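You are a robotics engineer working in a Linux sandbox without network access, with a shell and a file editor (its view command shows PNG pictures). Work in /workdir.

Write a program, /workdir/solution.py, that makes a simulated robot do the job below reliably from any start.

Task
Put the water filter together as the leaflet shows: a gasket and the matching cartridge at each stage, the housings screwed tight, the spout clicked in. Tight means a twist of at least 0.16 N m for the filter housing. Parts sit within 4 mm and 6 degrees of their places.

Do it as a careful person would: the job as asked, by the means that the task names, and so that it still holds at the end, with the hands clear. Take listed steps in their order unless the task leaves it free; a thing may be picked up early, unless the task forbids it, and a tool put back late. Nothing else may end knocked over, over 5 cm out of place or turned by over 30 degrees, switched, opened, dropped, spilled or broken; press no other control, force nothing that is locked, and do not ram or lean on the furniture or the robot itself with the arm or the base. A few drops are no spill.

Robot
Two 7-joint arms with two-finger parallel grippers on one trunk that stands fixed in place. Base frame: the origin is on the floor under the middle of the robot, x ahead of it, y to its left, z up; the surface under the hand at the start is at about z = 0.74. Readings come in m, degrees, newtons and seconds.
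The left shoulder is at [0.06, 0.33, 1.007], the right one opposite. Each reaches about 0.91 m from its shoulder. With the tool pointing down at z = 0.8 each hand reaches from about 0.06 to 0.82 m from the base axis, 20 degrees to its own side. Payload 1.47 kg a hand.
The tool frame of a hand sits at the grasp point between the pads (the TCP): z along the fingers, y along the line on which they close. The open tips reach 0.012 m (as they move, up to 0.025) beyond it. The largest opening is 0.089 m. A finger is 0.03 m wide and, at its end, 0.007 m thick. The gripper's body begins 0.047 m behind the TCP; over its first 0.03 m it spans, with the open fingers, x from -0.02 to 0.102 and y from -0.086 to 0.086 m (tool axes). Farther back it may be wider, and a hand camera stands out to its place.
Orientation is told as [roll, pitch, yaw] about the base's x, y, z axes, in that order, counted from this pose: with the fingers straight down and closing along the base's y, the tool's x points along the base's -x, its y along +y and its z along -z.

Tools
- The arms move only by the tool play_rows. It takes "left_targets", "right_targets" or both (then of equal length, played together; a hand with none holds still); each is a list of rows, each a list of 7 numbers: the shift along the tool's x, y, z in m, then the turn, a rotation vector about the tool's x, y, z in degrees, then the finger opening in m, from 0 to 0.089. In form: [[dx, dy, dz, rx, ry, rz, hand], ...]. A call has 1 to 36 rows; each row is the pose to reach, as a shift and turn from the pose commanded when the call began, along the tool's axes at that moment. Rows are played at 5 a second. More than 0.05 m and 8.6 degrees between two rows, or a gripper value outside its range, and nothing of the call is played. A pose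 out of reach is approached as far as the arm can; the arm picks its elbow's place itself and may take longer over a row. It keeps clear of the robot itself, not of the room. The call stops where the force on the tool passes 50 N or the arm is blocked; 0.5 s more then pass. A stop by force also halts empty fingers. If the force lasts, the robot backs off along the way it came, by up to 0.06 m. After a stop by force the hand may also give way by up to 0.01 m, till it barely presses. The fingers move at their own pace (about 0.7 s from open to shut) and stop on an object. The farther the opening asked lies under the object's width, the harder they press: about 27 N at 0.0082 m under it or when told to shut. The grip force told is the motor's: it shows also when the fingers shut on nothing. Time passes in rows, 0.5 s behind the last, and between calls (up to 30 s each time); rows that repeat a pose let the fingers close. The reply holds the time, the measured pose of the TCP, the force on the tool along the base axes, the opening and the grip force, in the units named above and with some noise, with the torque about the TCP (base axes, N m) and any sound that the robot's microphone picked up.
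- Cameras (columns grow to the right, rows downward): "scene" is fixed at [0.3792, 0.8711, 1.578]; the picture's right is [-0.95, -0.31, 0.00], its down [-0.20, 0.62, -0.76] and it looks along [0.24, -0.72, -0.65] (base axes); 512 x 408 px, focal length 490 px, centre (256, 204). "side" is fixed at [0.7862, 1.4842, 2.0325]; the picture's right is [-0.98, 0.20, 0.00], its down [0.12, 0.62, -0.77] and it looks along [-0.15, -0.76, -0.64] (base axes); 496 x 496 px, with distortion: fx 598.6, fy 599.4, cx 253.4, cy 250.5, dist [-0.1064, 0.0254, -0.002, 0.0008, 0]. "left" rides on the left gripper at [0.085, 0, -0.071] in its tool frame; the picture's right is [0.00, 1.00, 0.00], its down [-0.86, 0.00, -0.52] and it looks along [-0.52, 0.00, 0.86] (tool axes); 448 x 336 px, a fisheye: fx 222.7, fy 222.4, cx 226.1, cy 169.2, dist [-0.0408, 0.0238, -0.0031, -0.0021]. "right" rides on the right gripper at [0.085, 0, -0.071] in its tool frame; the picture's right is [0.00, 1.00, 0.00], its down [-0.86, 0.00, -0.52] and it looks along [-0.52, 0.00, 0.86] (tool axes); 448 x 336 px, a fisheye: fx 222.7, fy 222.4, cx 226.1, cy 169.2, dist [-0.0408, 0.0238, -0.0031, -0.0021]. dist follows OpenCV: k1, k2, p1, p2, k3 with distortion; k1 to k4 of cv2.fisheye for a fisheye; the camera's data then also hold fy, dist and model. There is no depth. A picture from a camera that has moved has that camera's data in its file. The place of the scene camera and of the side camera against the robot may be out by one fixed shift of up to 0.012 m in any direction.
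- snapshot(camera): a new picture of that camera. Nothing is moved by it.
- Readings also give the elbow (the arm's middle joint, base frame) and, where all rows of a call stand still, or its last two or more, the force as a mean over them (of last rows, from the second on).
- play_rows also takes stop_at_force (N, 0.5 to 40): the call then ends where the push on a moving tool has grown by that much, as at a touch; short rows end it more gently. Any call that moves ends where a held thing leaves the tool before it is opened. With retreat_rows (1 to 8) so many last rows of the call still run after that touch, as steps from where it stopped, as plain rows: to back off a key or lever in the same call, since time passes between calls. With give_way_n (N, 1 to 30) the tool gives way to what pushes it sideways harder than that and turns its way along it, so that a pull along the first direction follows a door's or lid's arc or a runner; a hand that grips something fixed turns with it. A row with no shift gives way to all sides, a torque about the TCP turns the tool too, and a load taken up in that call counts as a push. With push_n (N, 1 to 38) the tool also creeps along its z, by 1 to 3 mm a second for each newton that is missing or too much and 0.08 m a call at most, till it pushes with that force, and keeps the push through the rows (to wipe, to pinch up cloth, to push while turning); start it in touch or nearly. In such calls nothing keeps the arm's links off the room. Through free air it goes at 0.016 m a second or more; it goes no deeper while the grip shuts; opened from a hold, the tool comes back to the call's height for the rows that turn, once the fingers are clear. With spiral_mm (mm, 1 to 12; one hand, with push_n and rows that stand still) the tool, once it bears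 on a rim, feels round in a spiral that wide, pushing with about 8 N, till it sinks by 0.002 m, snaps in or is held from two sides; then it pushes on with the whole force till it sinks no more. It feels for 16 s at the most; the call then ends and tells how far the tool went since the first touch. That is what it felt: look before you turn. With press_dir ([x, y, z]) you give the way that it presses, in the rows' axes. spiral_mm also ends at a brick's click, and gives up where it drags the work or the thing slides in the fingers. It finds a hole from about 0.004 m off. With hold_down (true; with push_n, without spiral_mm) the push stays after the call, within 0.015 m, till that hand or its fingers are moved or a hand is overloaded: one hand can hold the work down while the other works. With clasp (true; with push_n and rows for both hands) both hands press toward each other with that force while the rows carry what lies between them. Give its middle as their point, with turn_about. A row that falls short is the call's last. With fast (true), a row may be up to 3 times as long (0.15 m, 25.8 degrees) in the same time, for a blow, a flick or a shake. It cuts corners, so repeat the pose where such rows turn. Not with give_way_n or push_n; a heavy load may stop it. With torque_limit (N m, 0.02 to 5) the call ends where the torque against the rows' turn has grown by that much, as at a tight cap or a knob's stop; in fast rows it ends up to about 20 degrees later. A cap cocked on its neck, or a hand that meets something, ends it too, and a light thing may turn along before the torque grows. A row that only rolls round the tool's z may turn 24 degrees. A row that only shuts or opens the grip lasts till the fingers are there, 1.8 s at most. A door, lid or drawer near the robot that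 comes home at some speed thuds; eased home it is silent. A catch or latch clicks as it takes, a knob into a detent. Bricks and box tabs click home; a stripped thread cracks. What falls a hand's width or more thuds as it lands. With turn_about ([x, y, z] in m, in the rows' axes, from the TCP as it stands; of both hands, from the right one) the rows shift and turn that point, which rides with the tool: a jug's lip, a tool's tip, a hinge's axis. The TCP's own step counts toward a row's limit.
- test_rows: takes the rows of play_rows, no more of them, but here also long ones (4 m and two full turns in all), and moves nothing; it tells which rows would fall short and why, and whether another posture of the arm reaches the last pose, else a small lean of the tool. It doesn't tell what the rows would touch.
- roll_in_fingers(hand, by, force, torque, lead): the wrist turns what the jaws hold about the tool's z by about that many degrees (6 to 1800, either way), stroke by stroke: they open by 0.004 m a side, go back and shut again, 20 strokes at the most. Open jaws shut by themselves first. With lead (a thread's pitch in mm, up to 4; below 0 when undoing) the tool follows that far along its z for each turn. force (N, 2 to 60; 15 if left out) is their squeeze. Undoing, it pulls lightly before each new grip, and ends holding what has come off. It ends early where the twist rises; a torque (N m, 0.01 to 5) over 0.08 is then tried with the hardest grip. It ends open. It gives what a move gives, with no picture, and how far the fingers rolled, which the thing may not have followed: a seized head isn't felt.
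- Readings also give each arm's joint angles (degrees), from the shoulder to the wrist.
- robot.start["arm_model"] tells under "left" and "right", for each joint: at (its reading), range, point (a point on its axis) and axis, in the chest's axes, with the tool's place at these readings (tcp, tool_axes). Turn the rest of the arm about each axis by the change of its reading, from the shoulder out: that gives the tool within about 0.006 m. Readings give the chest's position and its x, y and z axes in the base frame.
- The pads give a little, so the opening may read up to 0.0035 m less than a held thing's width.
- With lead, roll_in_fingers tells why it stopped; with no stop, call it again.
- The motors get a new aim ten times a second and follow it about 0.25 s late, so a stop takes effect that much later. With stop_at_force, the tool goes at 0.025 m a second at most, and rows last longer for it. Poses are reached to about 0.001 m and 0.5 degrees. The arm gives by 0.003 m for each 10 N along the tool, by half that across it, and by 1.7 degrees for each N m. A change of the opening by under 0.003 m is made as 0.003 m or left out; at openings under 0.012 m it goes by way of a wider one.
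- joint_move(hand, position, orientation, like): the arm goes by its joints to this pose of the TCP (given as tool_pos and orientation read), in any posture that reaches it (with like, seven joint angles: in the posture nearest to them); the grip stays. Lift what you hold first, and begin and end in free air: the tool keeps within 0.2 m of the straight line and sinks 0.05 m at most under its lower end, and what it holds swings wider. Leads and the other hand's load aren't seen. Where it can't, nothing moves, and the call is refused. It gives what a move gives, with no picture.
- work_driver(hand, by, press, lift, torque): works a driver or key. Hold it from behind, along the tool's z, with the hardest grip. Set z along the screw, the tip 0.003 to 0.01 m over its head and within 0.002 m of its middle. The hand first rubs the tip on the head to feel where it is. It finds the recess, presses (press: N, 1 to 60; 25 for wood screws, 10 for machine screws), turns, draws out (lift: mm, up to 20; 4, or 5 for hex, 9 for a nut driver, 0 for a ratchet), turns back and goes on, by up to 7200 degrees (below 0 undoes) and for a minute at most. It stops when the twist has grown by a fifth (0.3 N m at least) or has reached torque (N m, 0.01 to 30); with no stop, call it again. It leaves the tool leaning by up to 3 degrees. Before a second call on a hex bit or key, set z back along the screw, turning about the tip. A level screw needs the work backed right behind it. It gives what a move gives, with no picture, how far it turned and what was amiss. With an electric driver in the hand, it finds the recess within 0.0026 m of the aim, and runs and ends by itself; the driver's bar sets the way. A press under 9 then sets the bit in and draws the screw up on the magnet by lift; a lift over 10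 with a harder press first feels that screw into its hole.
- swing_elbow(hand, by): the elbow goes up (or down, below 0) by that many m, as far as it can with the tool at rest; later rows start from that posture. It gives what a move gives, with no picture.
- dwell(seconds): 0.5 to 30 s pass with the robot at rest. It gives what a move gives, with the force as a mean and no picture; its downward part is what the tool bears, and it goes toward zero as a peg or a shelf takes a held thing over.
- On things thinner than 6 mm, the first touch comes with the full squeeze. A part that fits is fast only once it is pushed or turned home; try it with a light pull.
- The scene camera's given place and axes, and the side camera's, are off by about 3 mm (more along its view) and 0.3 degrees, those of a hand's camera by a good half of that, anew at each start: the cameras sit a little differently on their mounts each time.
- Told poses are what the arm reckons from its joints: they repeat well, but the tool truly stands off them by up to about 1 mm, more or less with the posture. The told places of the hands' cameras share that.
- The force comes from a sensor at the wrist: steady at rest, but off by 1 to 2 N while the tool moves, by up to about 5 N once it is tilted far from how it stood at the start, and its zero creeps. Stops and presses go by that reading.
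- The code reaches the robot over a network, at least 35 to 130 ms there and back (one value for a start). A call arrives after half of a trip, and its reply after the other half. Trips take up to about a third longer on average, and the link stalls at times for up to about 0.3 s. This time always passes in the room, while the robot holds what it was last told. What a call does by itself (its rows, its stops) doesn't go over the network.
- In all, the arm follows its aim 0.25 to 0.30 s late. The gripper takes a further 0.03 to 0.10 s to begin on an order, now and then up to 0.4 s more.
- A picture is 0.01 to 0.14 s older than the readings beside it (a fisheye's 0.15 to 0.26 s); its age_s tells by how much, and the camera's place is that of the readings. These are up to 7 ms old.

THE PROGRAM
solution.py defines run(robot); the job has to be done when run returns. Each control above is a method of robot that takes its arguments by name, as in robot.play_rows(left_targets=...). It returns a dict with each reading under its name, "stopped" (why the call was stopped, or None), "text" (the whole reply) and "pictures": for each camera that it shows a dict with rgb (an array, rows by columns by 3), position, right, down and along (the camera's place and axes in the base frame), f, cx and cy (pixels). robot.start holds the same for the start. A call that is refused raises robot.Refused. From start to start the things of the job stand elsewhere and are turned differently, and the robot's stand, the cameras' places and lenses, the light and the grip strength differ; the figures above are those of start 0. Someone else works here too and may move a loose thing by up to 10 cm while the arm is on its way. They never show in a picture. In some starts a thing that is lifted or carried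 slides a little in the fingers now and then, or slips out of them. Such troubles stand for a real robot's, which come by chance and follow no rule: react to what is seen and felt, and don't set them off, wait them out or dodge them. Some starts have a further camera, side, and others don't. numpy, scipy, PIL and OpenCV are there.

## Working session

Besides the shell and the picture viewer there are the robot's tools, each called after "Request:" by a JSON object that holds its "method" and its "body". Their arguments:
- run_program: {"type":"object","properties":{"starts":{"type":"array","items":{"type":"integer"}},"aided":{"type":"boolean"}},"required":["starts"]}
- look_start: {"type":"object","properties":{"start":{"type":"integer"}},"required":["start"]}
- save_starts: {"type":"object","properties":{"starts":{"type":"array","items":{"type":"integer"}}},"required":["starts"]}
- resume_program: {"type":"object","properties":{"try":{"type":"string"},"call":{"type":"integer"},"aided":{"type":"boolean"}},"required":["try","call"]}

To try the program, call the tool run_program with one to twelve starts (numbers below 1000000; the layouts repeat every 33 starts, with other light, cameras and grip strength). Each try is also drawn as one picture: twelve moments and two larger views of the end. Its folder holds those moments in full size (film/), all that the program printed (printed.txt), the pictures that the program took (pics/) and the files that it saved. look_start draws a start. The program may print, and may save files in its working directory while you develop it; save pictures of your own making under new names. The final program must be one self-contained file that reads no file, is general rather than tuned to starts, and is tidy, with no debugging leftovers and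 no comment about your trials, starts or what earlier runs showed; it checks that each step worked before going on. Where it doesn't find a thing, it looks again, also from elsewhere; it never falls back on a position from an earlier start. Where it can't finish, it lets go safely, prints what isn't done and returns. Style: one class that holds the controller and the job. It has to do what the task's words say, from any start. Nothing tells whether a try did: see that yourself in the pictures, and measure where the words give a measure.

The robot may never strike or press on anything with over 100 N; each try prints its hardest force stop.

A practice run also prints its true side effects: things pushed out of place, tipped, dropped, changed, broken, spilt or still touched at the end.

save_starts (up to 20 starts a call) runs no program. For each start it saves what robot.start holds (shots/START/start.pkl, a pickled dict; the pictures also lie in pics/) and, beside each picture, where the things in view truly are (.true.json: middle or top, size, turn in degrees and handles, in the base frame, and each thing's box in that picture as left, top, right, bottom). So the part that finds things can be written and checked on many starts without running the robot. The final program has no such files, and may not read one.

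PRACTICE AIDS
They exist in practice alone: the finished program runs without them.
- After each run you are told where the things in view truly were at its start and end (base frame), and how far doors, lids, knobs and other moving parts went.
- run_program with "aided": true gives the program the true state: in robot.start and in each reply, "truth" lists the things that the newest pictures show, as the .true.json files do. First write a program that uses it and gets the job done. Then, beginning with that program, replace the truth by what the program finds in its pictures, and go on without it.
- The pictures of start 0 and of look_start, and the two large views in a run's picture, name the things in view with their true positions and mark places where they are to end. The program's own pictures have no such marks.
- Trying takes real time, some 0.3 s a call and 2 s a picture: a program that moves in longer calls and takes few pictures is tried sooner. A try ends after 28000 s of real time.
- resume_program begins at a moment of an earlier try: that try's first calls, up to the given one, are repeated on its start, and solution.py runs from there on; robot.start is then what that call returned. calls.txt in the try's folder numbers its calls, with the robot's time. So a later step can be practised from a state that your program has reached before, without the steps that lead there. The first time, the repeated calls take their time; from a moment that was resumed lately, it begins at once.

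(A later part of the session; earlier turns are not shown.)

```bash
cd /workdir; cat src/a_head.py
```

```text
"""Puts the three-stage water filter together: gaskets, cartridges, housings, spout.

Lengths are in metres and angles in degrees, in the robot's base frame. A pose is a pair
(position, 3x3 matrix whose columns are the tool's axes).
"""
from functools import cache
from itertools import product
from types import SimpleNamespace

import cv2
import numpy as np
from scipy.ndimage import gaussian_filter1d
from scipy.spatial.transform import Rotation

UP = np.array([0.0, 0.0, 1.0])
FINGERS_DOWN = np.diag([-1.0, 1.0, -1.0])
HANDS = ("left", "right")

# The arms.
SHOULDER = {"left": np.array([0.06, 0.33, 1.007]), "right": np.array([0.06, -0.33, 1.007])}
PARKING = {"left": np.array([0.38, 0.48, 1.04]), "right": np.array([0.36, -0.42, 1.04])}
WRIST_LENGTH, WRIST_OFFSET, MAX_STRETCH, ARM_GIVE = 0.247, 0.076, 0.636, 0.0006
WIDE_OPEN, CAMERA_PLACE = 0.089, np.array([0.085, 0.0, -0.071])

# The table and the base. The base's own frame has x to its back and y to its left.
TABLE, TRAY_FLOOR, RIB_TOP = 0.74, 0.744, 0.753
TABLE_FRONT, TABLE_HALF_WIDTH, LEAFLET_FOOT = 0.44, 0.565, 0.84
BASE_HALF = np.array([0.045, 0.1625])
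BASE_TOP, BOSS_TOP, SPIGOT_TOP, SOCKET_TOP = 0.773, 0.787, 0.805, 0.789
STAGES, SOCKET = (0.118, 0.030, -0.058), -0.133
TRAY_HALF, SPOUT_HOLDER = np.array([0.085, 0.135]), np.array([-0.050, 0.044, 0.003])
WOOD = np.array([165.0, 107.0, 59.0])

# The parts: radius and length.
CARTRIDGES = ("sediment", "carbon", "mineral")
SIZE = {"gasket": (0.0275, 0.004), "housing": (0.029, 0.121), "spout": (0.009, 0.187),
        **dict.fromkeys(CARTRIDGES, (0.0175, 0.095))}
ARCH_RADIUS, ARCH_HEIGHT, TUBE_RADIUS = 0.030, 0.152, 0.0046
COUNT = {"tray": 2, "housing": 3, "gasket": 3, **dict.fromkeys(CARTRIDGES, 1), "spout": 1}

# The height of a part's foot: where it hovers over its place, and where it comes to rest there.
HEIGHTS = {"gasket": (0.835, BASE_TOP), "housing": (0.906, 0.7835), "spout": (0.815, 0.7735),
           **dict.fromkeys(CARTRIDGES, (0.832, BOSS_TOP))}
TIGHT_TORQUE, THREAD_PITCH, THREAD_ANGLE = 0.25, 2, 1060

# The fingers' opening round a part, the opening asked to hold it, and its width between them.
OPENINGS = {"gasket": (0.063, 0.032, 0.033), "housing": (0.075, 0.04, 0.056), "spout": (0.04, 0.0, 0.009),
            **dict.fromkeys(CARTRIDGES, (0.048, 0.02, 0.035))}

# Ways to hold a part: how far under its top, and how far the fingers lean from its axis.
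TOP_LEANS = (0, 10, -10, 18, -18, 25, -25)
SIDE_HOLDS = [(drop, way * lean) for drop, lean in ((0.025, 45), (0.03, 60), (0.04, 75), (0.04, 90), (0.06, 90), (0.06, 105))
              for way in (1, -1)]
HOLDS = {"gasket": [(0.002, lean) for lean in range(0, 21, 4)], "spout": [(0.015, lean) for lean in TOP_LEANS[:3]],
         "housing": [(0.012, lean) for lean in TOP_LEANS] + SIDE_HOLDS,
         **dict.fromkeys(CARTRIDGES, [(0.005, lean) for lean in TOP_LEANS] + SIDE_HOLDS)}


def other(hand):
    return HANDS[1 - HANDS.index(hand)]


def side_of(hand):
    return 1 if hand == "left" else -1


def unit(v):
    v = np.asarray(v, float)
    return v / (np.linalg.norm(v, axis=-1, keepdims=True) + 1e-12)


def heading(yaw):
    """The level direction at this yaw."""
    a = np.radians(yaw)
    return np.stack([np.cos(a), np.sin(a), np.zeros_like(a)], -1)


def bearing(v):
    return float(np.degrees(np.arctan2(v[1], v[0])))


def wrapped(angle):
    return (angle + 180.0) % 360.0 - 180.0


def turn(axis, angle):
    return Rotation.from_rotvec(unit(axis) * angle, degrees=True).as_matrix()


def turn_between(a, b):
    """The least turn that takes direction a to direction b."""
    axis = np.cross(a, b)
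    return turn(axis, np.degrees(np.arctan2(np.linalg.norm(axis), a @ b)))


def angle_between(a, b):
    return float(np.degrees(np.arccos(np.clip(unit(a) @ unit(b), -1, 1))))


def tool_frame(yaw, lean=0.0):
    """Fingers down with the camera behind them, facing `yaw`; the tips lean ahead by `lean`."""
    return Rotation.from_euler("yz", [-lean, yaw], degrees=True).as_matrix() @ FINGERS_DOWN


def at_height(p, z):
    return np.array([p[0], p[1], z])


def tip_reach(gap):
    """How far the fingertips stand beyond the TCP at this opening."""
    return float(np.interp(gap, [0.035, 0.055, 0.07, 0.089], [0.025, 0.022, 0.019, 0.0124]))


def lattice(xs, ys, zs, radius):
    """Spheres (x, y, z, radius) on a lattice."""
    return np.array([(x, y, z, radius) for x in xs for y in ys for z in zs])


def gripper_spheres(gap):
    """The gripper and its camera as spheres in the tool frame."""
    tip, half = tip_reach(gap), gap / 2
    knuckle = np.array([0, np.interp(gap, [0, 0.04, 0.066, 0.089], [0.042, 0.060, 0.071, 0.078]),
                        tip - np.interp(gap, [0.04, 0.089], [0.075, 0.082]), 0.010])
    across = (-0.0115, -0.004, 0.004, 0.0115)
    side = np.vstack([
        lattice(across, [half + 0.004], [tip - 0.004], 0.0042),
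        lattice((-0.008, 0, 0.008), [half + 0.0075], tip - np.linspace(0.015, 0.05, 5), 0.008),
        np.linspace([0, half + 0.008, tip - 0.048, 0.010], knuckle, 5),
        np.linspace(knuckle, [0, 0.045, -0.085, 0.010], 3)])
    body = [lattice((-0.008, 0.017), np.linspace(-0.038, 0.038, 5), (-0.062, -0.08), 0.016),
            lattice([0], (-0.02, 0.02), (-0.105, -0.135), 0.036),
            lattice([-0.038], [0], (-0.095, -0.115), 0.022),
            lattice([0], [0], (-0.165, -0.2, -0.24), 0.046),
            np.linspace([0.093, 0, -0.083, 0.021], [0.045, 0, -0.118, 0.010], 4)]
    return np.vstack([side, side * [1, -1, 1, 1], *body])


def spout_line(count=20):
    """The middle line of the spout's tube: foot at the origin, arch towards -x."""
    a = np.linspace(0, np.pi, count)
    arch = np.stack([ARCH_RADIUS * (np.cos(a) - 1), 0 * a, ARCH_HEIGHT + ARCH_RADIUS * np.sin(a)], -1)
    return np.vstack([np.linspace([0, 0, 0.055], arch[0], count, endpoint=False), arch,
                      np.linspace(arch[-1], arch[-1] - 0.016 * UP, count // 4 + 1)[1:]])


def new_part(kind, foot, axes=None):
    """A part: the middle of its lower end, and its own axes with z along its length."""
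    return SimpleNamespace(kind=kind, foot=np.array(foot, float), axes=np.eye(3) if axes is None else axes)


def along(part, distance):
    return part.foot + distance * part.axes[:, 2]


def middle(part):
    return along(part, SIZE[part.kind][1] / 2 if part.kind in SIZE else 0.0)


def lean_of(part):
    return angle_between(part.axes[:, 2], UP)


def part_spheres(part):
    """The part as spheres."""
    radius, length = SIZE[part.kind]
    if part.kind == "spout":
        local = np.vstack([np.c_[spout_line(12), np.full(27, TUBE_RADIUS + 0.001)],
                           lattice([0], [0], (0.005, 0.012), TUBE_RADIUS),
                           lattice([0], [0], (0.022, 0.034, 0.046), radius)])
    else:
        small = min(0.007, length / 2)
        ring = heading(np.arange(0, 360, 30)) * (radius - small)
        levels = np.linspace(small, length - small, 1 + int(length / 0.015))
        local = np.vstack([np.c_[ring + z * UP, np.full(len(ring), small)] for z in levels])
    return np.c_[part.foot + local[:, :3] @ part.axes.T, local[:, 3]]


def prism_distance(plan, z, low, high):
    """The distance to an upright prism, given the distance to its ground plan."""
    tall = np.maximum(low - z, z - high)
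    return np.hypot(np.maximum(plan, 0), np.maximum(tall, 0)) + np.minimum(np.maximum(plan, tall), 0)


def prisms_of(thing, x, y, z):
    """The thing as upright prisms in its own frame: (distance to the ground plan, lowest and highest level)."""
    if thing.kind == "base":
        stage = np.min([np.hypot(x, y - at) for at in STAGES], 0)
        return [(np.maximum(abs(x) - BASE_HALF[0], abs(y) - BASE_HALF[1]), 0, BASE_TOP - TABLE),
                (stage - 0.022, 0, BOSS_TOP - TABLE), (stage - 0.006, 0, SPIGOT_TOP - TABLE),
                (np.hypot(x, y - SOCKET) - 0.012, 0, SOCKET_TOP - TABLE)]
    if thing.kind == "tray":
        plan = np.maximum(abs(x) - TRAY_HALF[0], abs(y) - TRAY_HALF[1])
        ribs = np.maximum(abs(x + 0.043) - 0.03, abs(np.minimum(abs(y), abs(abs(y) - 0.088)) - 0.012) - 0.002)
        return [(plan, 0, TRAY_FLOOR - TABLE), (np.minimum(abs(plan + 0.002) - 0.002, ribs), 0, RIB_TOP - TABLE)]
    if thing.kind == "spout":
        arch = np.hypot(np.hypot(x + ARCH_RADIUS, np.maximum(z - ARCH_HEIGHT, 0)) - ARCH_RADIUS, y)
        return [(arch - TUBE_RADIUS, 0.13, 1), (np.hypot(x, y) - TUBE_RADIUS, 0, ARCH_HEIGHT),
                (np.hypot(x, y) - 0.012, 0, 0.052)]
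    if thing.kind == "cap":
        return [(np.hypot(x, y) - 0.0265, 0.105, 0.119)]
    if thing.kind == "gasket":
        return [(abs(np.hypot(x, y) - 0.025) - 0.0025, 0, SIZE["gasket"][1])]
    return [(np.hypot(x, y) - SIZE[thing.kind][0], 0, SIZE[thing.kind][1])]


def local_coordinates(thing, points):
    return np.moveaxis((points - thing.foot) @ thing.axes, -1, 0)


def distance_to(thing, points):
    """The distance from each point to the thing; below zero inside it."""
    x, y, z = local_coordinates(thing, points)
    return np.min([prism_distance(plan, z, low, high) for plan, low, high in prisms_of(thing, x, y, z)], 0)


def pose_of(part):
    return part.foot, part.axes


def chained(outer, inner):
    """The pose `inner`, which is given in the frame `outer`, told in that frame's own parent."""
    return outer[0] + outer[1] @ inner[0], outer[1] @ inner[1]


def inverse(pose):
    return -pose[1].T @ pose[0], pose[1].T


def moved(part, pose):
    return new_part(part.kind, *chained(pose, pose_of(part)))


def handiest(choices):
    """The possible ones among (effort, choice) pairs, from the least effort on."""
    return [choice for effort, choice in sorted(choices, key=lambda entry: entry[0]) if effort < np.inf]
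```

```bash
cd /workdir; cat src/b_vision.py
```

```text
# ---------------------------------------------------------------------- outlines
# A shape is a table of edge points: place, tangent, the two faces that meet there, and rounding.

def edge_table(points, tangents, front, back, radius):
    columns = np.broadcast_arrays(points, tangents, front, back)
    return np.hstack([*columns, np.full((len(points), 1), radius)])


def crease(points, one, two, radius=0.0):
    return np.vstack([edge_table(points, np.cross(a, b), a, b, radius) for a, b in ((one, two), (two, one))])


def tube(line, radius):
    tangents = unit(np.gradient(line, axis=0))
    return np.vstack([edge_table(line, way * tangents, 0.0, 0.0, radius) for way in (1, -1)])


def frame_shape(half, z, face, rounding=0.0):
    """The four level edges of a box's top or bottom face."""
    tables = []
    for out in heading(np.arange(0, 360, 90.0)):
        side = np.cross(UP, out)
        span = abs(side[:2]) @ half - 0.006
        line = out * (abs(out[:2]) @ half - rounding) + np.outer(np.linspace(-span, span, int(span / 0.005)), side)
        tables.append(crease(line + z * UP - rounding * face, out, face, rounding))
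    return np.vstack(tables)


def drum_shape(radius, low, high):
    out = heading(np.arange(0, 360, 12.0))
    line = np.outer(np.linspace(low + 0.003, high - 0.003, 2 + int((high - low) / 0.007)), UP)
    return np.vstack([tube(line, radius), crease(radius * out + low * UP, out, -UP),
                      crease(radius * out + high * UP, out, UP)])


def rim_shape(radius, z, face, near_side=False):
    """The round edge of a level face, wherever that face shows; or only where the wall under it shows too."""
    out = heading(np.arange(0, 360, 12.0))
    return edge_table(abs(radius) * out + z * UP, np.sign(radius) * np.cross(face, out), face, -out * near_side, 0.0)


SHAPES = {"base": frame_shape(BASE_HALF, BASE_TOP - TABLE, UP, 0.004),
          "tray": np.vstack([frame_shape(TRAY_HALF, RIB_TOP - TABLE, UP), frame_shape(TRAY_HALF, 0, -UP)]),
          "gasket": tube(0.0254 * heading(np.arange(0, 360, 10.0)) + 0.0023 * UP, 0.0031),
          "spout": np.vstack([tube(spout_line(), TUBE_RADIUS), drum_shape(0.009, 0.015, 0.052),
                              tube(np.linspace(0.002 * UP, 0.011 * UP, 4), TUBE_RADIUS)]),
          "housing": np.vstack([drum_shape(0.0286, 0.103, 0.118), rim_shape(0.026, 0.1205, UP, near_side=True),
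                                drum_shape(0.029, 0.001, 0.0145), rim_shape(-0.0235, 0.0145, UP),
                                rim_shape(-0.0235, 0.001, -UP)]),
          **dict.fromkeys(CARTRIDGES, np.vstack([drum_shape(0.0186, 0.001, 0.095), rim_shape(0.0187, 0.095, UP, near_side=True)]))}

# The colour map of each kind, and for some the mix of red, green and blue in which they outshine what is round them.
COLOUR = {"base": "white", "tray": "green", "gasket": "red", "housing": "white", "spout": "chrome",
          "sediment": "white", "carbon": "black", "mineral": "blue"}
MIX = {"base": (0, 0, 1), "tray": (-1, 1, 0), "gasket": (0.5, -1.25, 0)}

# What proves a thing to be there: in a search, the least share of its outline with an edge on it and the least
# contrast; in a look at where it should be, the least score.
PROOF = {"base": (0.4, 0.2, 0.4), "tray": (0.4, 0.2, 0.4), "gasket": (0.5, 0.4, 0.55), "housing": (0.48, 0.24, 0.46),
         "spout": (0.43, 0.2, 0.55), "sediment": (0.55, 0.35, 0.56), "carbon": (0.55, 0.35, 0.7), "mineral": (0.55, 0.35, 0.7)}


def outline(shape, foot, axes, eye):
    """The edge points, the way out of the silhouette at each, and whether each is on the silhouette.

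    `foot` and `axes` may hold many poses at once.
    """
    points, tangents, front, back, radius = shape[:, :3], shape[:, 3:6], shape[:, 6:9], shape[:, 9:12], shape[:, 12:]
    rays = points - (eye - foot)[..., None, :] @ axes
    shown = ((rays * front).sum(-1) <= 0) & ((rays * back).sum(-1) >= 0)
    out = np.cross(rays, tangents)
    distance = np.sqrt((out ** 2).sum(-1, keepdims=True)) + 1e-9
    out /= distance
    sine = np.minimum(radius / distance, 0.7)
    points = points + radius * (np.sqrt(1 - sine ** 2) * out - sine * np.cross(tangents, out))
    to_base = np.swapaxes(axes, -1, -2)
    return foot[..., None, :] + points @ to_base, out @ to_base, shown & (distance[..., 0] > 2 * radius[:, 0])


# ---------------------------------------------------------------------- pictures

def ramp(x, zero, one):
    return np.clip((x - zero) / (one - zero), 0, 1)


def chroma(rgb):
    red, green, blue = np.log(cv2.GaussianBlur(rgb, (0, 0), 0.6) + 4).transpose(2, 0, 1)
    return red - green, blue - green


def balanced(rgb):
    """The picture with exposure and colour cast evened out on the table's wood."""
    rgb = rgb.astype(np.float32)
    red, blue = chroma(rgb)
    wood = (abs(red - 0.43) < 0.2) & (abs(blue + 0.58) < 0.17)
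    return rgb * np.float32(WOOD / np.median(rgb[wood], 0)) if wood.sum() > 1000 else rgb


def colour_maps(rgb):
    red, blue = chroma(rgb)
    light = rgb.max(-1)
    green = ramp(red, 0.2, 0.08) * ramp(blue, -0.08, -0.16) * ramp(red + blue, -0.1, -0.24) * ramp(light, 210, 180)
    smooth = cv2.GaussianBlur(rgb, (0, 0), 0.8)
    detail = np.linalg.norm(cv2.morphologyEx(smooth, cv2.MORPH_GRADIENT, np.ones((3, 3))), axis=-1)
    plain = np.maximum(green, ramp(red - blue, 0.55, 0.8))
    return {"green": green, "chrome": ramp(cv2.GaussianBlur(detail * (1 - plain), (0, 0), 1.2), 6, 24),
            "white": (1 - green) * ramp(rgb[..., 2], 85, 125) * ramp(abs(red - 0.11), 0.25, 0.15) * ramp(blue, -0.42, -0.3),
            "red": ramp(red + blue, 0.15, 0.35) * ramp(red, 0.4, 0.6),
            "blue": ramp(blue - red, 0.25, 0.55),
            "black": ramp(light, 110, 78) * ramp(red + blue, -0.22, -0.1) * ramp(red, 0.45, 0.3) * ramp(blue - red, 0.5, 0.3)}


def project(view, points):
    local = (points - view.eye) @ view.axes
    off_axis = np.hypot(local[..., 0], local[..., 1]) + 1e-9
    angle = np.minimum(np.arctan2(off_axis, local[..., 2]), 1.5)
    bent = angle * np.polyval([*view.lens[::-1], 1], angle * angle)
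    return local[..., :2] * (bent / off_axis)[..., None] * view.focal + view.centre


def sample(image, pixels):
    """The image's values at these places; 0 outside it."""
    flat = pixels.reshape(-1, 2).astype(np.float32)
    padded = np.resize(flat, (len(flat) // 1024 + 1, 1024, 2))
    values = cv2.remap(image, padded, None, cv2.INTER_LINEAR)
    return values.reshape(-1, *image.shape[2:])[:len(flat)].reshape(pixels.shape[:-1] + image.shape[2:])


def new_view(hand, picture, pose, gap):
    """A picture of a hand's fisheye, with a mask of the pixels that the gripper leaves free."""
    rgb = balanced(picture["rgb"])
    view = SimpleNamespace(hand=hand, pose=pose, rgb=rgb, maps=colour_maps(rgb), eye=np.array(picture["position"], float),
                           axes=np.array([picture["right"], picture["down"], picture["along"]], float).T,
                           focal=np.array([picture["f"], picture.get("fy", picture["f"])]),
                           centre=np.array([picture["cx"], picture["cy"]]) - 0.5, lens=list(picture["dist"])[:4])
    view.free = np.zeros(rgb.shape[:2], np.float32)
    cv2.circle(view.free[2:-2, 2:-2], tuple(int(v) - 2 for v in view.centre), int(0.97 * view.focal[0]), 1, -1)
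    mask_gripper(view, pose, gap)
    return view


def mask_gripper(view, pose, gap):
    for corners in gripper_blocks(gap):
        hull = cv2.convexHull(project(view, pose[0] + corners @ pose[1].T).round().astype(np.int32))
        cv2.fillConvexPoly(view.free, hull, 0)
        cv2.polylines(view.free, [hull], True, 0, 4)


def gripper_blocks(gap):
    """Convex blocks in the tool frame that cover the fingers and the palm."""
    tip, half = tip_reach(gap), gap / 2
    knuckle = np.interp(gap, [0, 0.04, 0.066, 0.089], [0.052, 0.070, 0.081, 0.088])
    blocks = [list(product((-0.03, 0.031), np.linspace(-0.056, 0.056, 7), (-0.047, -0.06)))]
    for side in (1, -1):
        root = list(product((-0.016, 0.016), side * np.array([half - 0.001, half + 0.018]), [tip - 0.046]))
        blocks.append(root + list(product((-0.016, 0.016), side * np.array([half - 0.001, half + 0.008]), [tip])))
        blocks.append(root + list(product((-0.012, 0.012), side * np.array([0.03, knuckle]), (tip - 0.07, -0.075))))
    return [np.array(block) for block in blocks]


def remount(view, change):
    """Shifts and turns the camera on its hand by a small change, told in the tool's axes."""
    frame = view.pose[1]
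    view.eye = view.eye + frame @ change[:3]
    view.axes = Rotation.from_rotvec(frame @ change[3:]).as_matrix() @ view.axes


def in_sight(view, points, others):
    """How far each point is in the picture, clear of the gripper and not behind one of the other things."""
    way = points[:, None] + np.arange(0.004, 0.16, 0.005)[:, None] * unit(view.eye - points)[:, None]
    clear = np.all([(distance_to(thing, way) > 0).all(1) for thing in others], 0)
    return clear & (sample(view.free, project(view, points)) > 0.99)


def silhouette(part, view, others):
    """The points of the part's outline that are in sight, the way out at each, and their share of the whole."""
    points, out, shown = outline(SHAPES[part.kind], part.foot, part.axes, view.eye)
    seen = in_sight(view, points[shown], others)
    if part.kind == "housing":
        seen &= in_sight(view, points[shown], [new_part("cap", *pose_of(part))])
    return points[shown][seen], out[shown][seen], seen.sum() / (len(seen) + 1)


def find_edges(view, mix, points, out, reach):
    """Looks `reach` pixels to both sides of each point for the edge.

    Gives the size of a pixel there, the edge's offset in pixels, and how much it is to be trusted.
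    """
    pixels = project(view, points)
    across = project(view, points + 1e-4 * out) - pixels
    pixel_size = 1e-4 / np.linalg.norm(across, axis=-1)
    steps = np.arange(-reach - 1, reach + 1.1, 0.5)
    lines = pixels[:, None] + steps[:, None] * unit(across)[:, None]
    profile = gaussian_filter1d(sample(view.rgb, lines), 1.0, axis=1)
    slope = profile[:, :-2] - profile[:, 2:]
    slope = np.linalg.norm(slope, axis=-1) if mix is None else slope @ mix
    steps, rows = steps[1:-1], np.arange(len(points))
    best = 1 + np.argmax((slope * (1 - 0.6 * (steps / reach) ** 2))[:, 1:-1], 1)
    before, peak, after = (slope[rows, best + k] for k in (-1, 0, 1))
    offset = steps[best] + np.clip(0.25 * (after - before) / np.maximum(2 * peak - before - after, 1e-3), -0.5, 0.5)
    free = sample(view.free, lines[rows, best + 1]) * sample(view.free, pixels)
    return pixel_size, offset, ramp(peak, 3, 12) * (free > 0.99)


def refine(part, views, spread, reaches=(5, 3, 2, 2), others=(), frame=np.eye(3), camera_spread=0.0):
    """Moves the part until its outline lies on the edges in the views.

    `spread` tells how far it may be off: along the axes of `frame`, and round them in degrees.
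    With a `camera_spread` the camera's mounting is fitted too, and its change is returned.
    """
    spread = np.r_[spread[:3], np.radians(spread[3:]), 0.3, camera_spread * np.repeat([0.002, 0.004], 3)] + 1e-9
    total = np.zeros(13)
    for reach in reaches:
        pivot, lines = middle(part), []
        for view in views:
            (points, out, _), tool = silhouette(part, view, others), view.pose[1]
            if len(points):
                pixel_size, offset, trust = find_edges(view, MIX.get(part.kind), points, out, reach)
                effects = np.c_[out @ frame, np.cross(points - pivot, out) @ frame, pixel_size,
                                -out @ tool, -np.cross(points - view.eye, out) @ tool] / pixel_size[:, None]
                lines.append(np.c_[effects * spread, offset, trust])
        if not lines:
            break
        effects, offset, trust = np.split(np.vstack(lines), [13, 14], axis=1)
        miss = offset
        for tolerance in np.geomspace(reach, 0.15 * reach, 6):
            weighted = effects * trust / (1 + (miss / tolerance) ** 2) ** 2
            step = np.linalg.solve(weighted.T @ effects + np.eye(13), (weighted * offset).sum(0) - total)
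            miss = offset - effects @ step[:, None]
        total = (total + step) * (np.arange(13) != 6)
        step *= spread
        swing = Rotation.from_rotvec(frame @ step[3:6]).as_matrix()
        part.foot, part.axes = pivot + frame @ step[:3] + swing @ (part.foot - pivot), swing @ part.axes
        for view in views if camera_spread else ():
            remount(view, step[7:])
    return (total * spread)[7:]


def evidence(part, views, others=()):
    """How well the views bear the part out.

    Gives the share of its outline that is in sight, the share of that with an edge right on it,
    and how sharply the part's colour ends there.
    """
    colour, mix = COLOUR[part.kind], MIX.get(part.kind)
    shares, scores = [], [np.zeros((1, 2))]
    for view in views:
        points, out, share = silhouette(part, view, others)
        shares.append(share)
        if len(points):
            _, offset, trust = find_edges(view, mix, points, out, 2)
            inner, outer = (sample(view.maps[colour], project(view, points + depth * out)) for depth in (-0.0025, 0.005))
            scores.append(np.c_[trust * (abs(offset) < 1), inner - outer])
    return (max(shares), *np.vstack(scores).mean(0))


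def score_of(part, views, others):
    share, edges, contrast = evidence(part, views, others)
    return (edges + contrast / 2) * (share > 0.15)


def best_fit(parts, views, spread, others, frame=np.eye(3)):
    """Fits each guess to the views and gives the best; the first one is the likeliest beforehand."""
    for part in parts:
        refine(part, views, spread, (5, 3, 2, 2), others, frame)
    return max(parts, key=lambda part: score_of(part, views, others) + 0.05 * (part is parts[0]))


def resting_poses(kind):
    """The ways in which a thing can rest on the table or in a tray: (height of its foot, axes)."""
    yaws = [turn(UP, yaw) for yaw in np.arange(0, 360, 7.5)]
    if kind in ("base", "tray"):
        return [(TABLE, turn(UP, yaw)) for yaw in np.arange(-48, 49, 3) * (1 if kind == "base" else 1.9)]
    if kind == "gasket":
        return [(z, np.eye(3)) for z in (RIB_TOP, TRAY_FLOOR - 0.002, BASE_TOP)]
    if kind == "spout":
        return [(z, yaw @ axes) for yaw in yaws for z, axes in (
            (TRAY_FLOOR - 0.001, turn([0, -1, 0], 2)), (TABLE + 0.008, turn([1, 0, 0], 90)), (TABLE + 0.008, turn([1, 0, 0], -90)))]
    lying = [(TRAY_FLOOR - 0.001 + SIZE[kind][0], yaw @ turn([0, -1, 0], 90)) for yaw in yaws]
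    return [(TRAY_FLOOR - 0.001, np.eye(3))] + lying[:48 if kind == "housing" else 24]


def guesses(kind, views, low, high, step=0.004):
    """Resting poses between two corners of the table, from the one that fits the views best on down."""
    xs, ys = (np.arange(a - 0.14, b + 0.14, step) for a, b in zip(low, high))
    grid = np.stack([*np.meshgrid(xs, ys, indexing="ij"), np.zeros((len(xs), len(ys)))], -1)
    eye = np.mean([view.eye for view in views], 0) - at_height((np.array(low) + high) / 2, 0)

    @cache
    def plane(level):
        pixels = [project(view, grid + level * step * UP) for view in views]
        free = [sample(view.free, p) for view, p in zip(views, pixels)]
        seen = sum(sample(view.maps[COLOUR[kind]], p) * f for view, p, f in zip(views, pixels, free))
        return seen / np.maximum(sum(free), min(2, len(views)))

    found = []
    for z, axes in resting_poses(kind):
        centre = at_height(middle(new_part(kind, z * UP, axes)), 0)
        points, out, shown = outline(SHAPES[kind], z * UP - centre, axes, eye)
        score = np.zeros(grid.shape[:2], np.float32)
        for depth, sign in ((-0.003, 1), (0.007, -1)):
            for i, j, level in ((points + depth * out)[shown] / step).round().astype(int):
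                score += sign * np.roll(plane(level), (-i, -j), (0, 1))
        score *= ((grid[..., :2] >= low) & (grid[..., :2] <= high)).all(-1) / shown.sum()
        peaks = (score == cv2.dilate(score, np.ones((7, 7)))) & (score > 0.1)
        found += [(s, new_part(kind, p + z * UP - centre, axes)) for s, p in zip(score[peaks], grid[peaks])]
    return sorted(found, key=lambda entry: -entry[0])


def ribbing(housing, views, height):
    """How strongly the housing's band at this height shows the cap's 22 ribs."""
    strengths = [0.0]
    for view in views:
        angles = bearing((view.eye - along(housing, height)) @ housing.axes) + np.arange(-50, 51, 2.0)
        pixels = project(view, along(housing, height) + 0.0285 * heading(angles) @ housing.axes.T)
        if sample(view.free, pixels).min() > 0.99:
            shade = np.log(sample(view.rgb, pixels).mean(-1) + 4)
            ripple = np.clip(shade - gaussian_filter1d(shade, 4), -0.03, 0.03)
            strengths.append(abs(ripple @ np.exp(22j * np.radians(angles))))
    return sum(strengths) / max(1, len(strengths) - 1)
```

```bash
cd /workdir; cat src/c_motion.py
```

```text
class FilterAssembler:
    """The controller of both arms, what they see, and the job."""

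    def __init__(self, robot):
        self.robot = robot
        self.readings = dict(robot.start)
        self.aim = {hand: self.pose(hand) for hand in HANDS}
        self.opening = {hand: WIDE_OPEN for hand in HANDS}
        self.load = {hand: None for hand in HANDS}
        self.mounting = {hand: np.zeros(6) for hand in HANDS}
        self.table_middle = 0.0
        self.base = None
        self.loose = []
        self.fitted = []
        self.cartridges = CARTRIDGES
        self.last_seen = np.zeros(3)
        self.rolled = dict.fromkeys(STAGES, 0.0)
        self.heard = ""

    # ------------------------------------------------------------------ readings and rows

    def pose(self, hand):
        angles = Rotation.from_euler("xyz", self.readings[hand + "_orientation"], degrees=True)
        return np.array(self.readings[hand + "_tool_pos"], float), angles.as_matrix() @ FINGERS_DOWN

    def gap(self, hand):
        return self.readings[hand + "_finger_gap"]

    def joints(self, hand):
        return self.readings[hand + "_joint angles"]

    def held(self, hand):
        """The hand's load where it is now."""
        return moved(self.load[hand], self.pose(hand))

    def command(self, name, **arguments):
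        reply = getattr(self.robot, name)(**arguments)
        self.readings.update(reply)
        self.heard += str(reply.get("heard", ""))
        return reply

    def rows(self, hand, poses):
        start, axes = self.aim[hand]
        rows, last = [], np.zeros(3)
        for p, frame in poses:
            swing = Rotation.from_matrix(axes.T @ frame).as_rotvec(degrees=True)
            last = min((swing, swing - 360 * unit(swing)), key=lambda v: np.linalg.norm(v - last))
            rows.append([*map(float, axes.T @ (p - start)), *map(float, last), float(self.opening[hand])])
        return rows

    def follow(self, hand, poses, **options):
        """Plays the poses as rows. The reply tells under "arrived" whether the last one was reached."""
        while True:
            rows = self.rows(hand, poses[:36])
            count = next((i for i, row in enumerate(rows) if np.linalg.norm(row[3:6]) > 165), len(rows))
            reply = self.command("play_rows", **{hand + "_targets": rows[:count]}, **options)
            self.aim[hand], poses = poses[count - 1], poses[count:]
            reply["arrived"] = not reply["stopped"] and self.lag(hand) < 4
            if reply["stopped"] or "push_n" in options or self.lag(hand) > 1.5:
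                self.aim[hand] = self.pose(hand)
            self.check_load(hand)
            if reply["stopped"] and (not options or "held thing left" in reply["stopped"]):
                raise RuntimeError(f"the {hand} arm was stopped: {reply['stopped']}")
            if not poses or not reply["arrived"]:
                return reply

    def grips(self, hand):
        return self.readings[hand + "_finger_force"] > 0.9 and self.gap(hand) > 0.004

    def check_load(self, hand):
        part = self.load[hand]
        if part and not self.grips(hand):
            self.command("dwell", seconds=1.0)
            if not self.grips(hand):
                self.last_seen, self.load[hand] = self.held(hand).foot, None
                raise RuntimeError(f"the {part.kind} slipped out of the fingers")

    def lag(self, hand):
        """How far the tool stands from its aim, in millimetres or in degrees."""
        (p, frame), (aim, aim_frame) = self.pose(hand), self.aim[hand]
        return max(1000 * np.linalg.norm(p - aim), np.degrees(Rotation.from_matrix(frame.T @ aim_frame).magnitude()))

    def glide(self, hand, p=None, frame=None, step=0.03, rest=0, **options):
        """A short straight move, then `rest` rows standing still."""
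        start, axes = self.aim[hand]
        shift = np.zeros(3) if p is None else p - start
        swing = np.zeros(3) if frame is None else Rotation.from_matrix(axes.T @ frame).as_rotvec()
        count = int(max(1, np.ceil(np.linalg.norm(shift) / step), np.ceil(np.degrees(np.linalg.norm(swing)) / 7)))
        poses = [(start + shift * t, axes @ Rotation.from_rotvec(swing * t).as_matrix())
                 for t in np.arange(1, count + 1) / count]
        return self.follow(hand, poses + poses[-1:] * rest, **options)

    def shift(self, hand, by, **options):
        return self.glide(hand, self.aim[hand][0] + by, **options)

    def settle(self, hand, p, frame):
        """Goes to a pose nearby, and makes up for what the arm misses it by."""
        self.glide(hand, p, frame, step=0.015, rest=2)
        for _ in range(3):
            miss = p - self.pose(hand)[0]
            if np.linalg.norm(miss) < 0.0003:
                break
            self.shift(hand, miss, rest=2)

    def set_fingers(self, hand, opening, rest=2):
        self.opening[hand] = opening
        return self.glide(hand, rest=rest)

    def down(self, hand):
        """The way down in the tool's axes."""
        return [float(v) for v in -self.aim[hand][1][2]]

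    # ------------------------------------------------------------------ reach and room

    @staticmethod
    def wrist(hand, p, fingers):
        """How far the arm is stretched, and the way from the tool's axis to the wrist joint."""
        arm = p - WRIST_LENGTH * fingers - SHOULDER[hand]
        inward = unit(np.cross(np.cross(UP, arm), fingers))
        return np.linalg.norm(arm + WRIST_OFFSET * inward, axis=-1), inward

    @staticmethod
    def crosswise(hand, p, fingers):
        """How far the fingers point across the arm's plane; at 1 the wrist locks."""
        return abs((unit(np.cross(UP, p - WRIST_LENGTH * fingers - SHOULDER[hand])) * fingers).sum(-1))

    def reaches(self, hand, p, frame):
        return self.wrist(hand, p, frame[:, 2])[0] <= MAX_STRETCH

    def twist(self, hand, p, frame):
        """The roll of the tool against the arm; the last joint has its stops near 0 and 360."""
        inward = self.wrist(hand, p, frame[:, 2])[1]
        return np.degrees(np.arctan2(-np.cross(inward, frame[:, 0]) @ frame[:, 2], inward @ frame[:, 0])) % 360

    def twist_now(self, hand):
        twist = self.twist(hand, *self.aim[hand])
        by_joint = 180 + self.joints(hand)[6] * side_of(hand)
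        return twist + 360 * round((by_joint - twist) / 360)

    def clearance(self, poses, spheres, ignore=None):
        """The least room round these spheres, which ride with the tool, at each pose."""
        frames = np.array([frame for _, frame in poses])
        points = np.array([p for p, _ in poses])[:, None] + spheres[:, :3] @ frames.transpose(0, 2, 1)
        return (self.room(points, ignore) - spheres[:, 3]).min(1)

    def bulk(self, hand):
        """The gripper and its load as spheres."""
        if self.load[hand]:
            return np.vstack([gripper_spheres(self.gap(hand)), part_spheres(self.load[hand])])
        return gripper_spheres(self.opening[hand])

    def room(self, points, ignore=None):
        """The distance from each point to the table, the leaflet, the fridge or the nearest known thing."""
        x, y, z = np.moveaxis(points - [0, self.table_middle, 0], -1, 0)
        furniture = [prism_distance(TABLE_FRONT - x, z, 0, TABLE),
                     prism_distance(np.maximum(LEAFLET_FOOT + 0.01 - x, abs(y) - 0.35), z, 0, TABLE + 0.27),
                     prism_distance(np.maximum(TABLE_FRONT + 0.08 - x, y + TABLE_HALF_WIDTH + 0.03), z, 0, 2)]
        return np.min(furniture + [distance_to(thing, points) for thing in self.things(ignore)], 0)

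    def things(self, but=None):
        """Everything that is known to stand on the table."""
        fitted = [moved(part, pose_of(self.base)) for part in self.fitted if part is not but]
        return [thing for thing in (self.base, *self.loose) if thing and thing is not but] + fitted

    def on_base(self, y, z, x=0.0):
        return self.base.foot + self.base.axes @ [x, y, z - TABLE]

    def seat(self, kind, y):
        """A part as it sits in its place on the base."""
        return new_part(kind, self.on_base(y, HEIGHTS[kind][1]), self.base.axes)

    # ------------------------------------------------------------------ travelling

    def leg(self, hand, start, end, step, angle_step):
        """Evenly spaced poses from one (position, finger direction, twist) to another."""
        def poses_at(shares):
            p, fingers, twist = (a + (b - a) * shares[:, None] for a, b in zip(start, end))
            fingers = unit(fingers)
            inward = self.wrist(hand, p, fingers)[1]
            x = np.cos(np.radians(twist)) * inward - np.sin(np.radians(twist)) * np.cross(fingers, inward)
            return p, np.stack([x, np.cross(fingers, x), fingers], -1)

        shares = np.linspace(0, 1, 61)
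        p, frames = poses_at(shares)
        turns = np.degrees(Rotation.from_matrix(frames[:-1].transpose(0, 2, 1) @ frames[1:]).magnitude())
        effort = np.r_[0, np.cumsum(np.maximum(np.linalg.norm(p[1] - p[0]) / step, turns / angle_step) + 1e-9)]
        marks = np.linspace(0, effort[-1], int(np.ceil(effort[-1])) + 1)[1:]
        return list(zip(*poses_at(np.interp(marks, effort, shares))))

    def drawn_in(self, hand, p, fingers):
        """The point moved towards the shoulder until the arm reaches it."""
        while self.wrist(hand, p, fingers)[0] > MAX_STRETCH - 0.004:
            p = p + 0.005 * unit(at_height(SHOULDER[hand] - p, 0))
        return p

    def routes(self, hand, start, end):
        """Ways from start to end: straight, over the top, or round by the table's front."""
        yield [start, end]
        for height in max(start[0][2], end[0][2]) + np.array([0, 0.02, 0.04, 0.07, 0.1, 0.14, 0.18, 0.24]):
            first, last = [(self.drawn_in(hand, at_height(p, height), fingers), fingers, twist)
                           for p, fingers, twist in (start, end)]
            yield [start, first, last, end]
            before = [(np.array([min(p[0], TABLE_FRONT + 0.08), p[1], p[2]]), fingers, twist)
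                      for p, fingers, twist in (first, last)]
            yield [start, first, *before, last, end]

    def route_is_free(self, hand, route, margin):
        """Whether the route is in reach and keeps the margin; near its ends, a share of the room that there is."""
        bulk = self.bulk(hand)
        ends = [self.clearance(self.leg(hand, stop, stop, 1, 1), bulk)[0] for stop in (route[0], route[-1])]
        for a, b in zip(route, route[1:]):
            poses = self.leg(hand, a, b, 0.012, 5)
            places, fingers = np.array([p for p, _ in poses]), np.array([frame[:, 2] for _, frame in poses])
            needed = np.full(len(poses), margin)
            for stop, room in zip((route[0], route[-1]), ends):
                sideways = np.linalg.norm((places - stop[0])[:, :2], axis=1)
                needed = np.minimum(needed, min(0.6 * room, room - 0.001) + 0.2 * np.maximum(sideways - 0.02, 0))
            if self.wrist(hand, places, fingers)[0].max() > MAX_STRETCH + 0.004 \
                    or self.crosswise(hand, places, fingers).max() > 0.9 or (self.clearance(poses, bulk) < needed).any():
                return False
        return True

    def arm_can(self, hand, poses):
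        picks = np.unique(np.linspace(0, len(poses) - 1, 30).round().astype(int))
        reply = self.robot.test_rows(**{hand + "_targets": self.rows(hand, [poses[i] for i in picks])})
        return "fall short" not in reply["text"]

    def travel(self, hand, p, frame):
        """Takes the tool to the pose by a way that is free and in reach. Tells whether it got there."""
        if not self.load[hand] and self.is_contorted(hand):
            self.straighten(hand)
        now = self.twist_now(hand)
        twist = self.twist(hand, p, frame)
        twists = sorted((t for t in (twist - 360, twist, twist + 360) if -10 < t < 370), key=lambda t: abs(t - now))
        start = (self.aim[hand][0], self.aim[hand][1][:, 2], now)
        for margin, twist in product((0.028, 0.015, 0.005) if self.load[hand] else (0.015, 0.005), twists):
            free = (route for route in self.routes(hand, start, (p, frame[:, 2], twist))
                    if self.route_is_free(hand, route, margin))
            for route, _ in zip(free, range(3)):
                poses = []
                for a, b in zip(route, route[1:]):
                    if np.linalg.norm(a[0] - b[0]) > 1e-4 or a[2] != b[2] or b is route[-1]:
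                        poses += self.leg(hand, a, b, 0.032 if self.load[hand] else 0.045, 8)
                        poses.append(poses[-1])
                if self.arm_can(hand, poses):
                    return self.follow(hand, poses)["arrived"]
        return False

    def swing_to(self, hand, p, frame):
        """Goes to the pose by the joints, into the posture with the elbow on top. Only for free air."""
        side = side_of(hand)
        like = [-side * bearing(p - SHOULDER[hand]), 25, 0, 90, 0, 65, side * (self.twist(hand, p, frame) - 180)]
        angles = Rotation.from_matrix(frame @ FINGERS_DOWN).as_euler("xyz", degrees=True)
        try:
            reply = self.command("joint_move", hand=hand, position=[float(v) for v in p],
                                 orientation=[float(v) for v in angles], like=[float(v) for v in like])
        except self.robot.Refused:
            return False
        self.aim[hand] = (p, frame)
        if reply["stopped"] or self.lag(hand) > 1:
            self.aim[hand] = self.pose(hand)
        return not reply["stopped"]

    def is_contorted(self, hand):
        """Whether the elbow or the wrist has turned over, or would on the way to pointing down."""
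        _, _, upper_arm, _, forearm, wrist, _ = self.joints(hand)
        return abs(upper_arm) > 80 or abs(forearm) > 110 or wrist < 10

    def parking(self, hand):
        return PARKING[hand], tool_frame(bearing(PARKING[hand] - SHOULDER[hand]) + np.clip(self.twist_now(hand), 30, 330))

    def straighten(self, hand):
        p, frame = self.aim[hand]
        self.glide(hand, self.drawn_in(hand, at_height(p, PARKING[hand][2]), frame[:, 2]), rest=1)
        self.swing_to(hand, *self.parking(hand))

    def park(self, hand):
        if not self.load[hand] and np.linalg.norm(self.aim[hand][0] - PARKING[hand]) > 0.02:
            if not self.travel(hand, *self.parking(hand)):
                self.straighten(hand)
```

```bash
cd /workdir; cat src/d_seeing.py
```

```text
    # ------------------------------------------------------------------ seeing

    def look(self, hand):
        picture = self.command("snapshot", camera=hand)["pictures"][hand]
        view = new_view(hand, picture, self.pose(hand), self.gap(hand))
        remount(view, self.mounting[hand])
        return view

    def look_from(self, hand, p, frame):
        """The view from this pose in a list, which is empty if the hand can't get there."""
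        self.park(other(hand))
        return [self.look(hand)] if self.travel(hand, self.drawn_in(hand, p, frame[:, 2]), frame) else []

    def look_at(self, hand, target, yaw, distance, steepness):
        """Looks at the target from `steepness` above the level, clear of the fingers."""
        frame = tool_frame(yaw, max(0.0, 70 - steepness))
        eye = target + distance * (np.sin(np.radians(steepness)) * UP - np.cos(np.radians(steepness)) * heading(yaw))
        return self.look_from(hand, eye - frame @ CAMERA_PLACE, frame)

    def occluders(self, part):
        return self.things(part) + [self.held(hand) for hand in HANDS if self.load[hand]]

    def borne_out(self, part, views, others, searching=False):
        """Whether the views prove the part. More is asked in a search than in a look at where it should be."""
        if not views:
            return False
        if not searching:
            return score_of(part, views, others) > PROOF[part.kind][2]
        return (np.array(evidence(part, views, others)) > (0.15, *PROOF[part.kind][:2])).all()

    def known(self, kind):
        return [thing for thing in self.loose if thing.kind == kind]

    def forget(self, part):
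        self.loose = [thing for thing in self.loose if thing is not part]

    def tray_under(self, p):
        return next((tray for tray in self.known("tray") if distance_to(tray, at_height(p, TABLE)) < 0.001), None)

    def floor_under(self, points):
        """The height of the table, or of the base or tray on it, under each point."""
        return TABLE + np.max([high * (plan < 0) for thing in (self.base, *self.known("tray"))
                               for plan, _, high in prisms_of(thing, *local_coordinates(thing, points))], 0)

    def rest(self, part):
        """Lets a ring, or a round part that seems about upright, come to rest on what is under it."""
        tray, level = self.tray_under(part.foot), lean_of(part) < 6
        if level:
            part.foot, part.axes = at_height(middle(part), part.foot[2]), tray.axes if tray else np.eye(3)
        rim = part.foot + 0.9 * SIZE[part.kind][0] * heading(np.arange(0, 360, 5.0)) @ part.axes.T
        floor = self.floor_under(rim)
        if part.kind == "gasket":
            borne_all_round = min(np.roll(floor, start)[:len(rim) // 2].max() for start in range(len(rim)))
            part.foot[2] += (borne_all_round if level else floor.min()) - rim[:, 2].min()
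        elif level:
            part.foot[2] = min((floor.min(), RIB_TOP if tray else BOSS_TOP), key=lambda z: abs(z - part.foot[2]))

    def locate(self, part, views):
        """Fits a resting thing to the views, and tells whether it is really there."""
        others = self.occluders(part)
        if part.kind in ("base", "tray"):
            refine(part, views, (0.004, 0.004, 0, 0, 0, 2), (6, 3, 2, 2), others)
        elif part.kind == "spout":
            refine(part, views, (0.002, 0.002, 0.0005, 1, 1, 3), (3, 2, 2), others)
        else:
            if len(views) > 1:
                refine(part, views, (0.005, 0.005, 0.003, 4, 4, 6), others=others)
                self.rest(part)
            refine(part, views, (0.003, 0.003, 0.0002, 0, 0, 3 * (lean_of(part) > 45)), others=others)
        return self.borne_out(part, views, others, searching=len(views) > 1)

    def crowds(self, part):
        """Whether the thing would lie where another one is, or in the leaflet."""
        if part.kind == "tray":
            return any(distance_to(thing, part.foot) < 0.05 for thing in (self.base, *self.known("tray")))
        spheres = part_spheres(part)
        return (spheres[:, 0] + spheres[:, 3]).max() > LEAFLET_FOOT + 0.01 or any(np.linalg.norm(middle(thing) - middle(part)) < 0.02
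                   or (distance_to(thing, spheres[:, :3]) - spheres[:, 3]).min() < -0.004
                   for thing in self.things() if thing.kind != "tray")

    def candidates(self, kind, scans):
        """Where a thing of this kind may be, each with the views that show the place."""
        if kind == "spout":
            for tray, (views, low, high) in product(self.known("tray"), scans):
                if (low < tray.foot[:2]).all() and (tray.foot[:2] < high).all():
                    yield moved(new_part(kind, SPOUT_HOLDER, turn([0, -1, 0], 2)), pose_of(tray)), views
        found = [(score, part, views) for views, low, high in scans for score, part in guesses(kind, views, low, high)]
        tried = []
        for _, part, views in sorted(found, key=lambda entry: -entry[0])[:150]:
            if len(tried) < 12 and not self.crowds(part) and all(np.linalg.norm(middle(part) - p) > 0.008 for p in tried):
                tried.append(middle(part))
                yield part, views

    def take_stock(self, scans):
        """Checks the known things against the scans, and looks in them for the missing ones."""
        for thing, (views, low, high) in product(list(self.loose), scans):
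            if (low < thing.foot[:2]).all() and (thing.foot[:2] < high).all() and not self.locate(thing, views):
                self.forget(thing)
        for kind in COUNT:
            for part, views in self.candidates(kind, scans) if self.missing(kind) else ():
                if self.locate(part, views) and not self.crowds(part):
                    if kind == "housing" and lean_of(part) > 45 and ribbing(part, views, 0.009) > ribbing(part, views, 0.112):
                        part = new_part(kind, along(part, SIZE[kind][1]), part.axes * [1, -1, -1])
                        self.locate(part, views)
                    self.loose.append(part)
                if not self.missing(kind):
                    break

    def missing(self, kind):
        return COUNT[kind] - sum(thing.kind == kind for thing in (*self.loose, *self.fitted, *self.load.values()) if thing)

    def scan(self, offset, yaws=(15, 55, 95), distance=0.34):
        """Views of one part of the table from several sides, and the corners of that part."""
        y = self.table_middle + offset
        hand = "left" if y > 0 else "right"
        centre = np.array([0.70 if offset else 0.62, y, 0.77])
        views = [view for yaw in yaws for view in self.look_at(hand, centre, side_of(hand) * yaw, distance, 62)]
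        if len(views) < 2:
            raise RuntimeError("the table can't be looked over")
        return views, np.array([TABLE_FRONT + 0.02, y - 0.2]), np.array([LEAFLET_FOOT + 0.02, y + 0.2])

    def search(self, kind, near):
        """Looks over the table, first round `near`, till all things of this kind are found."""
        offsets = sorted((-0.35, 0, 0.35), key=lambda offset: abs(self.table_middle + offset - near[1]))
        for manner, offset in product(({}, {"yaws": (0, 35, 75, 120), "distance": 0.3}), offsets):
            if self.missing(kind):
                self.take_stock([self.scan(offset, **manner)])
        if not self.known(kind):
            raise RuntimeError(f"no {kind} is to be found")

    def find_base(self, hand):
        side = side_of(hand)
        for y, yaw in ((0.1, 0), (0.2, -20), (0.0, 20)):
            views = self.look_from(hand, np.array([0.48, side * y, 1.03]), tool_frame(side * yaw, 12))
            for _, base in guesses("base", views, (0.5, -0.25), (0.8, 0.25))[:3] if views else ():
                refine(base, views, (0.01, 0.01, 0, 0, 0, 3), (8, 5, 3, 2))
                if self.borne_out(base, views, (), searching=True):
                    self.base = base
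                    return views
        raise RuntimeError("the filter's base is not to be found")

    def check_base(self, hand):
        """Fits the base anew to what this hand sees, which also takes out most of the arm's own error. Gives the view."""
        view = self.look(hand)
        if not self.locate(self.base, [view]):
            self.find_base(hand)
            raise RuntimeError("the base is not where it was")
        return view

    def fit_load(self, hand, view, slides, swings, play):
        """The best fit of the load to the view, among these slides and swings in the fingers, and its score."""
        (p, frame), others = self.pose(hand), self.things()
        pads, across = p + 0.012 * frame[:, 2], frame[:, 1]
        parts = [moved(self.load[hand], (pads + swung @ (p - pads - slide * UP), swung @ frame))
                 for slide, swung in product(slides, [turn(across, swing) for swing in swings])]
        sideways = unit(np.cross(across, parts[0].axes[:, 2]))
        part = best_fit(parts, [view], (0.0025, 0.0007, play, 0.7, 2.5, 0.5), others,
                        np.c_[sideways, across, np.cross(sideways, across)])
        return moved(part, inverse((p, frame))), score_of(part, [view], others)

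    def load_has_shifted(self, hand, view):
        """Whether the load has plainly slid or swung in the fingers; if so, it is known anew."""
        score = self.fit_load(hand, view, [0], [0], 0.001)[1]
        if score < PROOF[self.load[hand].kind][2] + 0.1:
            load, better = self.fit_load(hand, view, np.arange(-0.006, 0.031, 0.006), range(-40, 41, 5), 0.003)
            if better > max(score + 0.25, PROOF[load.kind][2]):
                self.load[hand] = load
                return True
        return False

    def inspect_load(self, hand):
        """Finds how the load really sits in the fingers. Tells whether that is about as it was.

        The spout hides behind the fingers, so the other hand looks at it from the side.
        """
        kind = self.load[hand].kind
        if kind == "spout":
            views = self.look_at(other(hand), middle(self.held(hand)), 90 * side_of(hand), 0.32, 30)
            self.park(other(hand))
            for view in views:
                mask_gripper(view, self.pose(hand), self.gap(hand))
        else:
            views = [self.look(hand)]
        shifted = False
        for view in views:
            shifted = kind != "gasket" and self.load_has_shifted(hand, view)
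            near = {"gasket": ((0, 0.005, -0.005), (0, -6, 6, -14, 14), 0.003), "spout": ([0], (0, -3, 3, -7, 7), 0.001)}
            load, score = self.fit_load(hand, view, *near.get(kind, ([0], [0], 0.0005)))
            if score > PROOF[kind][2]:
                self.load[hand] = load
        return not shifted

    def calibrate(self, hand):
        """Finds the base, and how the camera really sits on the hand, by turning the hand over the base."""
        views = self.find_base(hand)
        self.table_middle = self.base.foot[1]
        side = side_of(hand)
        p = np.array([self.base.foot[0] - 0.025, self.table_middle + side * 0.05, 0.925])
        frames = [tool_frame(bearing(p - SHOULDER[hand]) + 180 + side * twist) for twist in range(160, -161, -80)]
        views += self.look_from(hand, p, frames[0])
        views += [self.look(hand) for frame in frames[1:] if self.swing_to(hand, p, frame)]
        self.mounting[hand] += refine(self.base, views, (0.01, 0.01, 0.0007, 0.2, 0.2, 3), (8, 5, 3, 2, 2), camera_spread=1)
        self.base = new_part("base", at_height(self.base.foot, TABLE), turn(UP, bearing(self.base.axes[:, 0])))
        if len(views) < 4 or not self.borne_out(self.base, views, (), searching=True):
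            raise RuntimeError(f"the {hand} camera doesn't agree with its hand")

    def read_labels(self):
        """The cartridge that each stage takes, by the coloured marks on the base's front, or else as on the leaflet."""
        marks = np.array([[self.on_base(stage + y, z, -BASE_HALF[0]) for y in (0.029, 0.033) for z in (0.756, 0.76)]
                          for stage in STAGES])
        for hand, yaw in (("left", 0), ("left", -20), ("right", 15)):
            for view in self.look_at(hand, marks.mean((0, 1)), yaw, 0.22, 40):
                light, blue = (sample(image, project(view, marks)).mean(1) for image in (view.rgb.max(-1), view.maps["blue"]))
                darkest = np.argmin(light + 255 * (blue == blue.max()))
                if blue.max() > 0.5 and light[darkest] < 0.6 * light.max():
                    return [{darkest: "carbon", blue.argmax(): "mineral"}.get(i, "sediment") for i in range(3)]
        return CARTRIDGES

    def survey(self):
        scans = []
        for hand, offset in (("right", -0.35), ("left", 0.35)):
            self.calibrate(hand)
            scans.append(self.scan(offset))
        self.take_stock(scans)
        self.cartridges = self.read_labels()
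```

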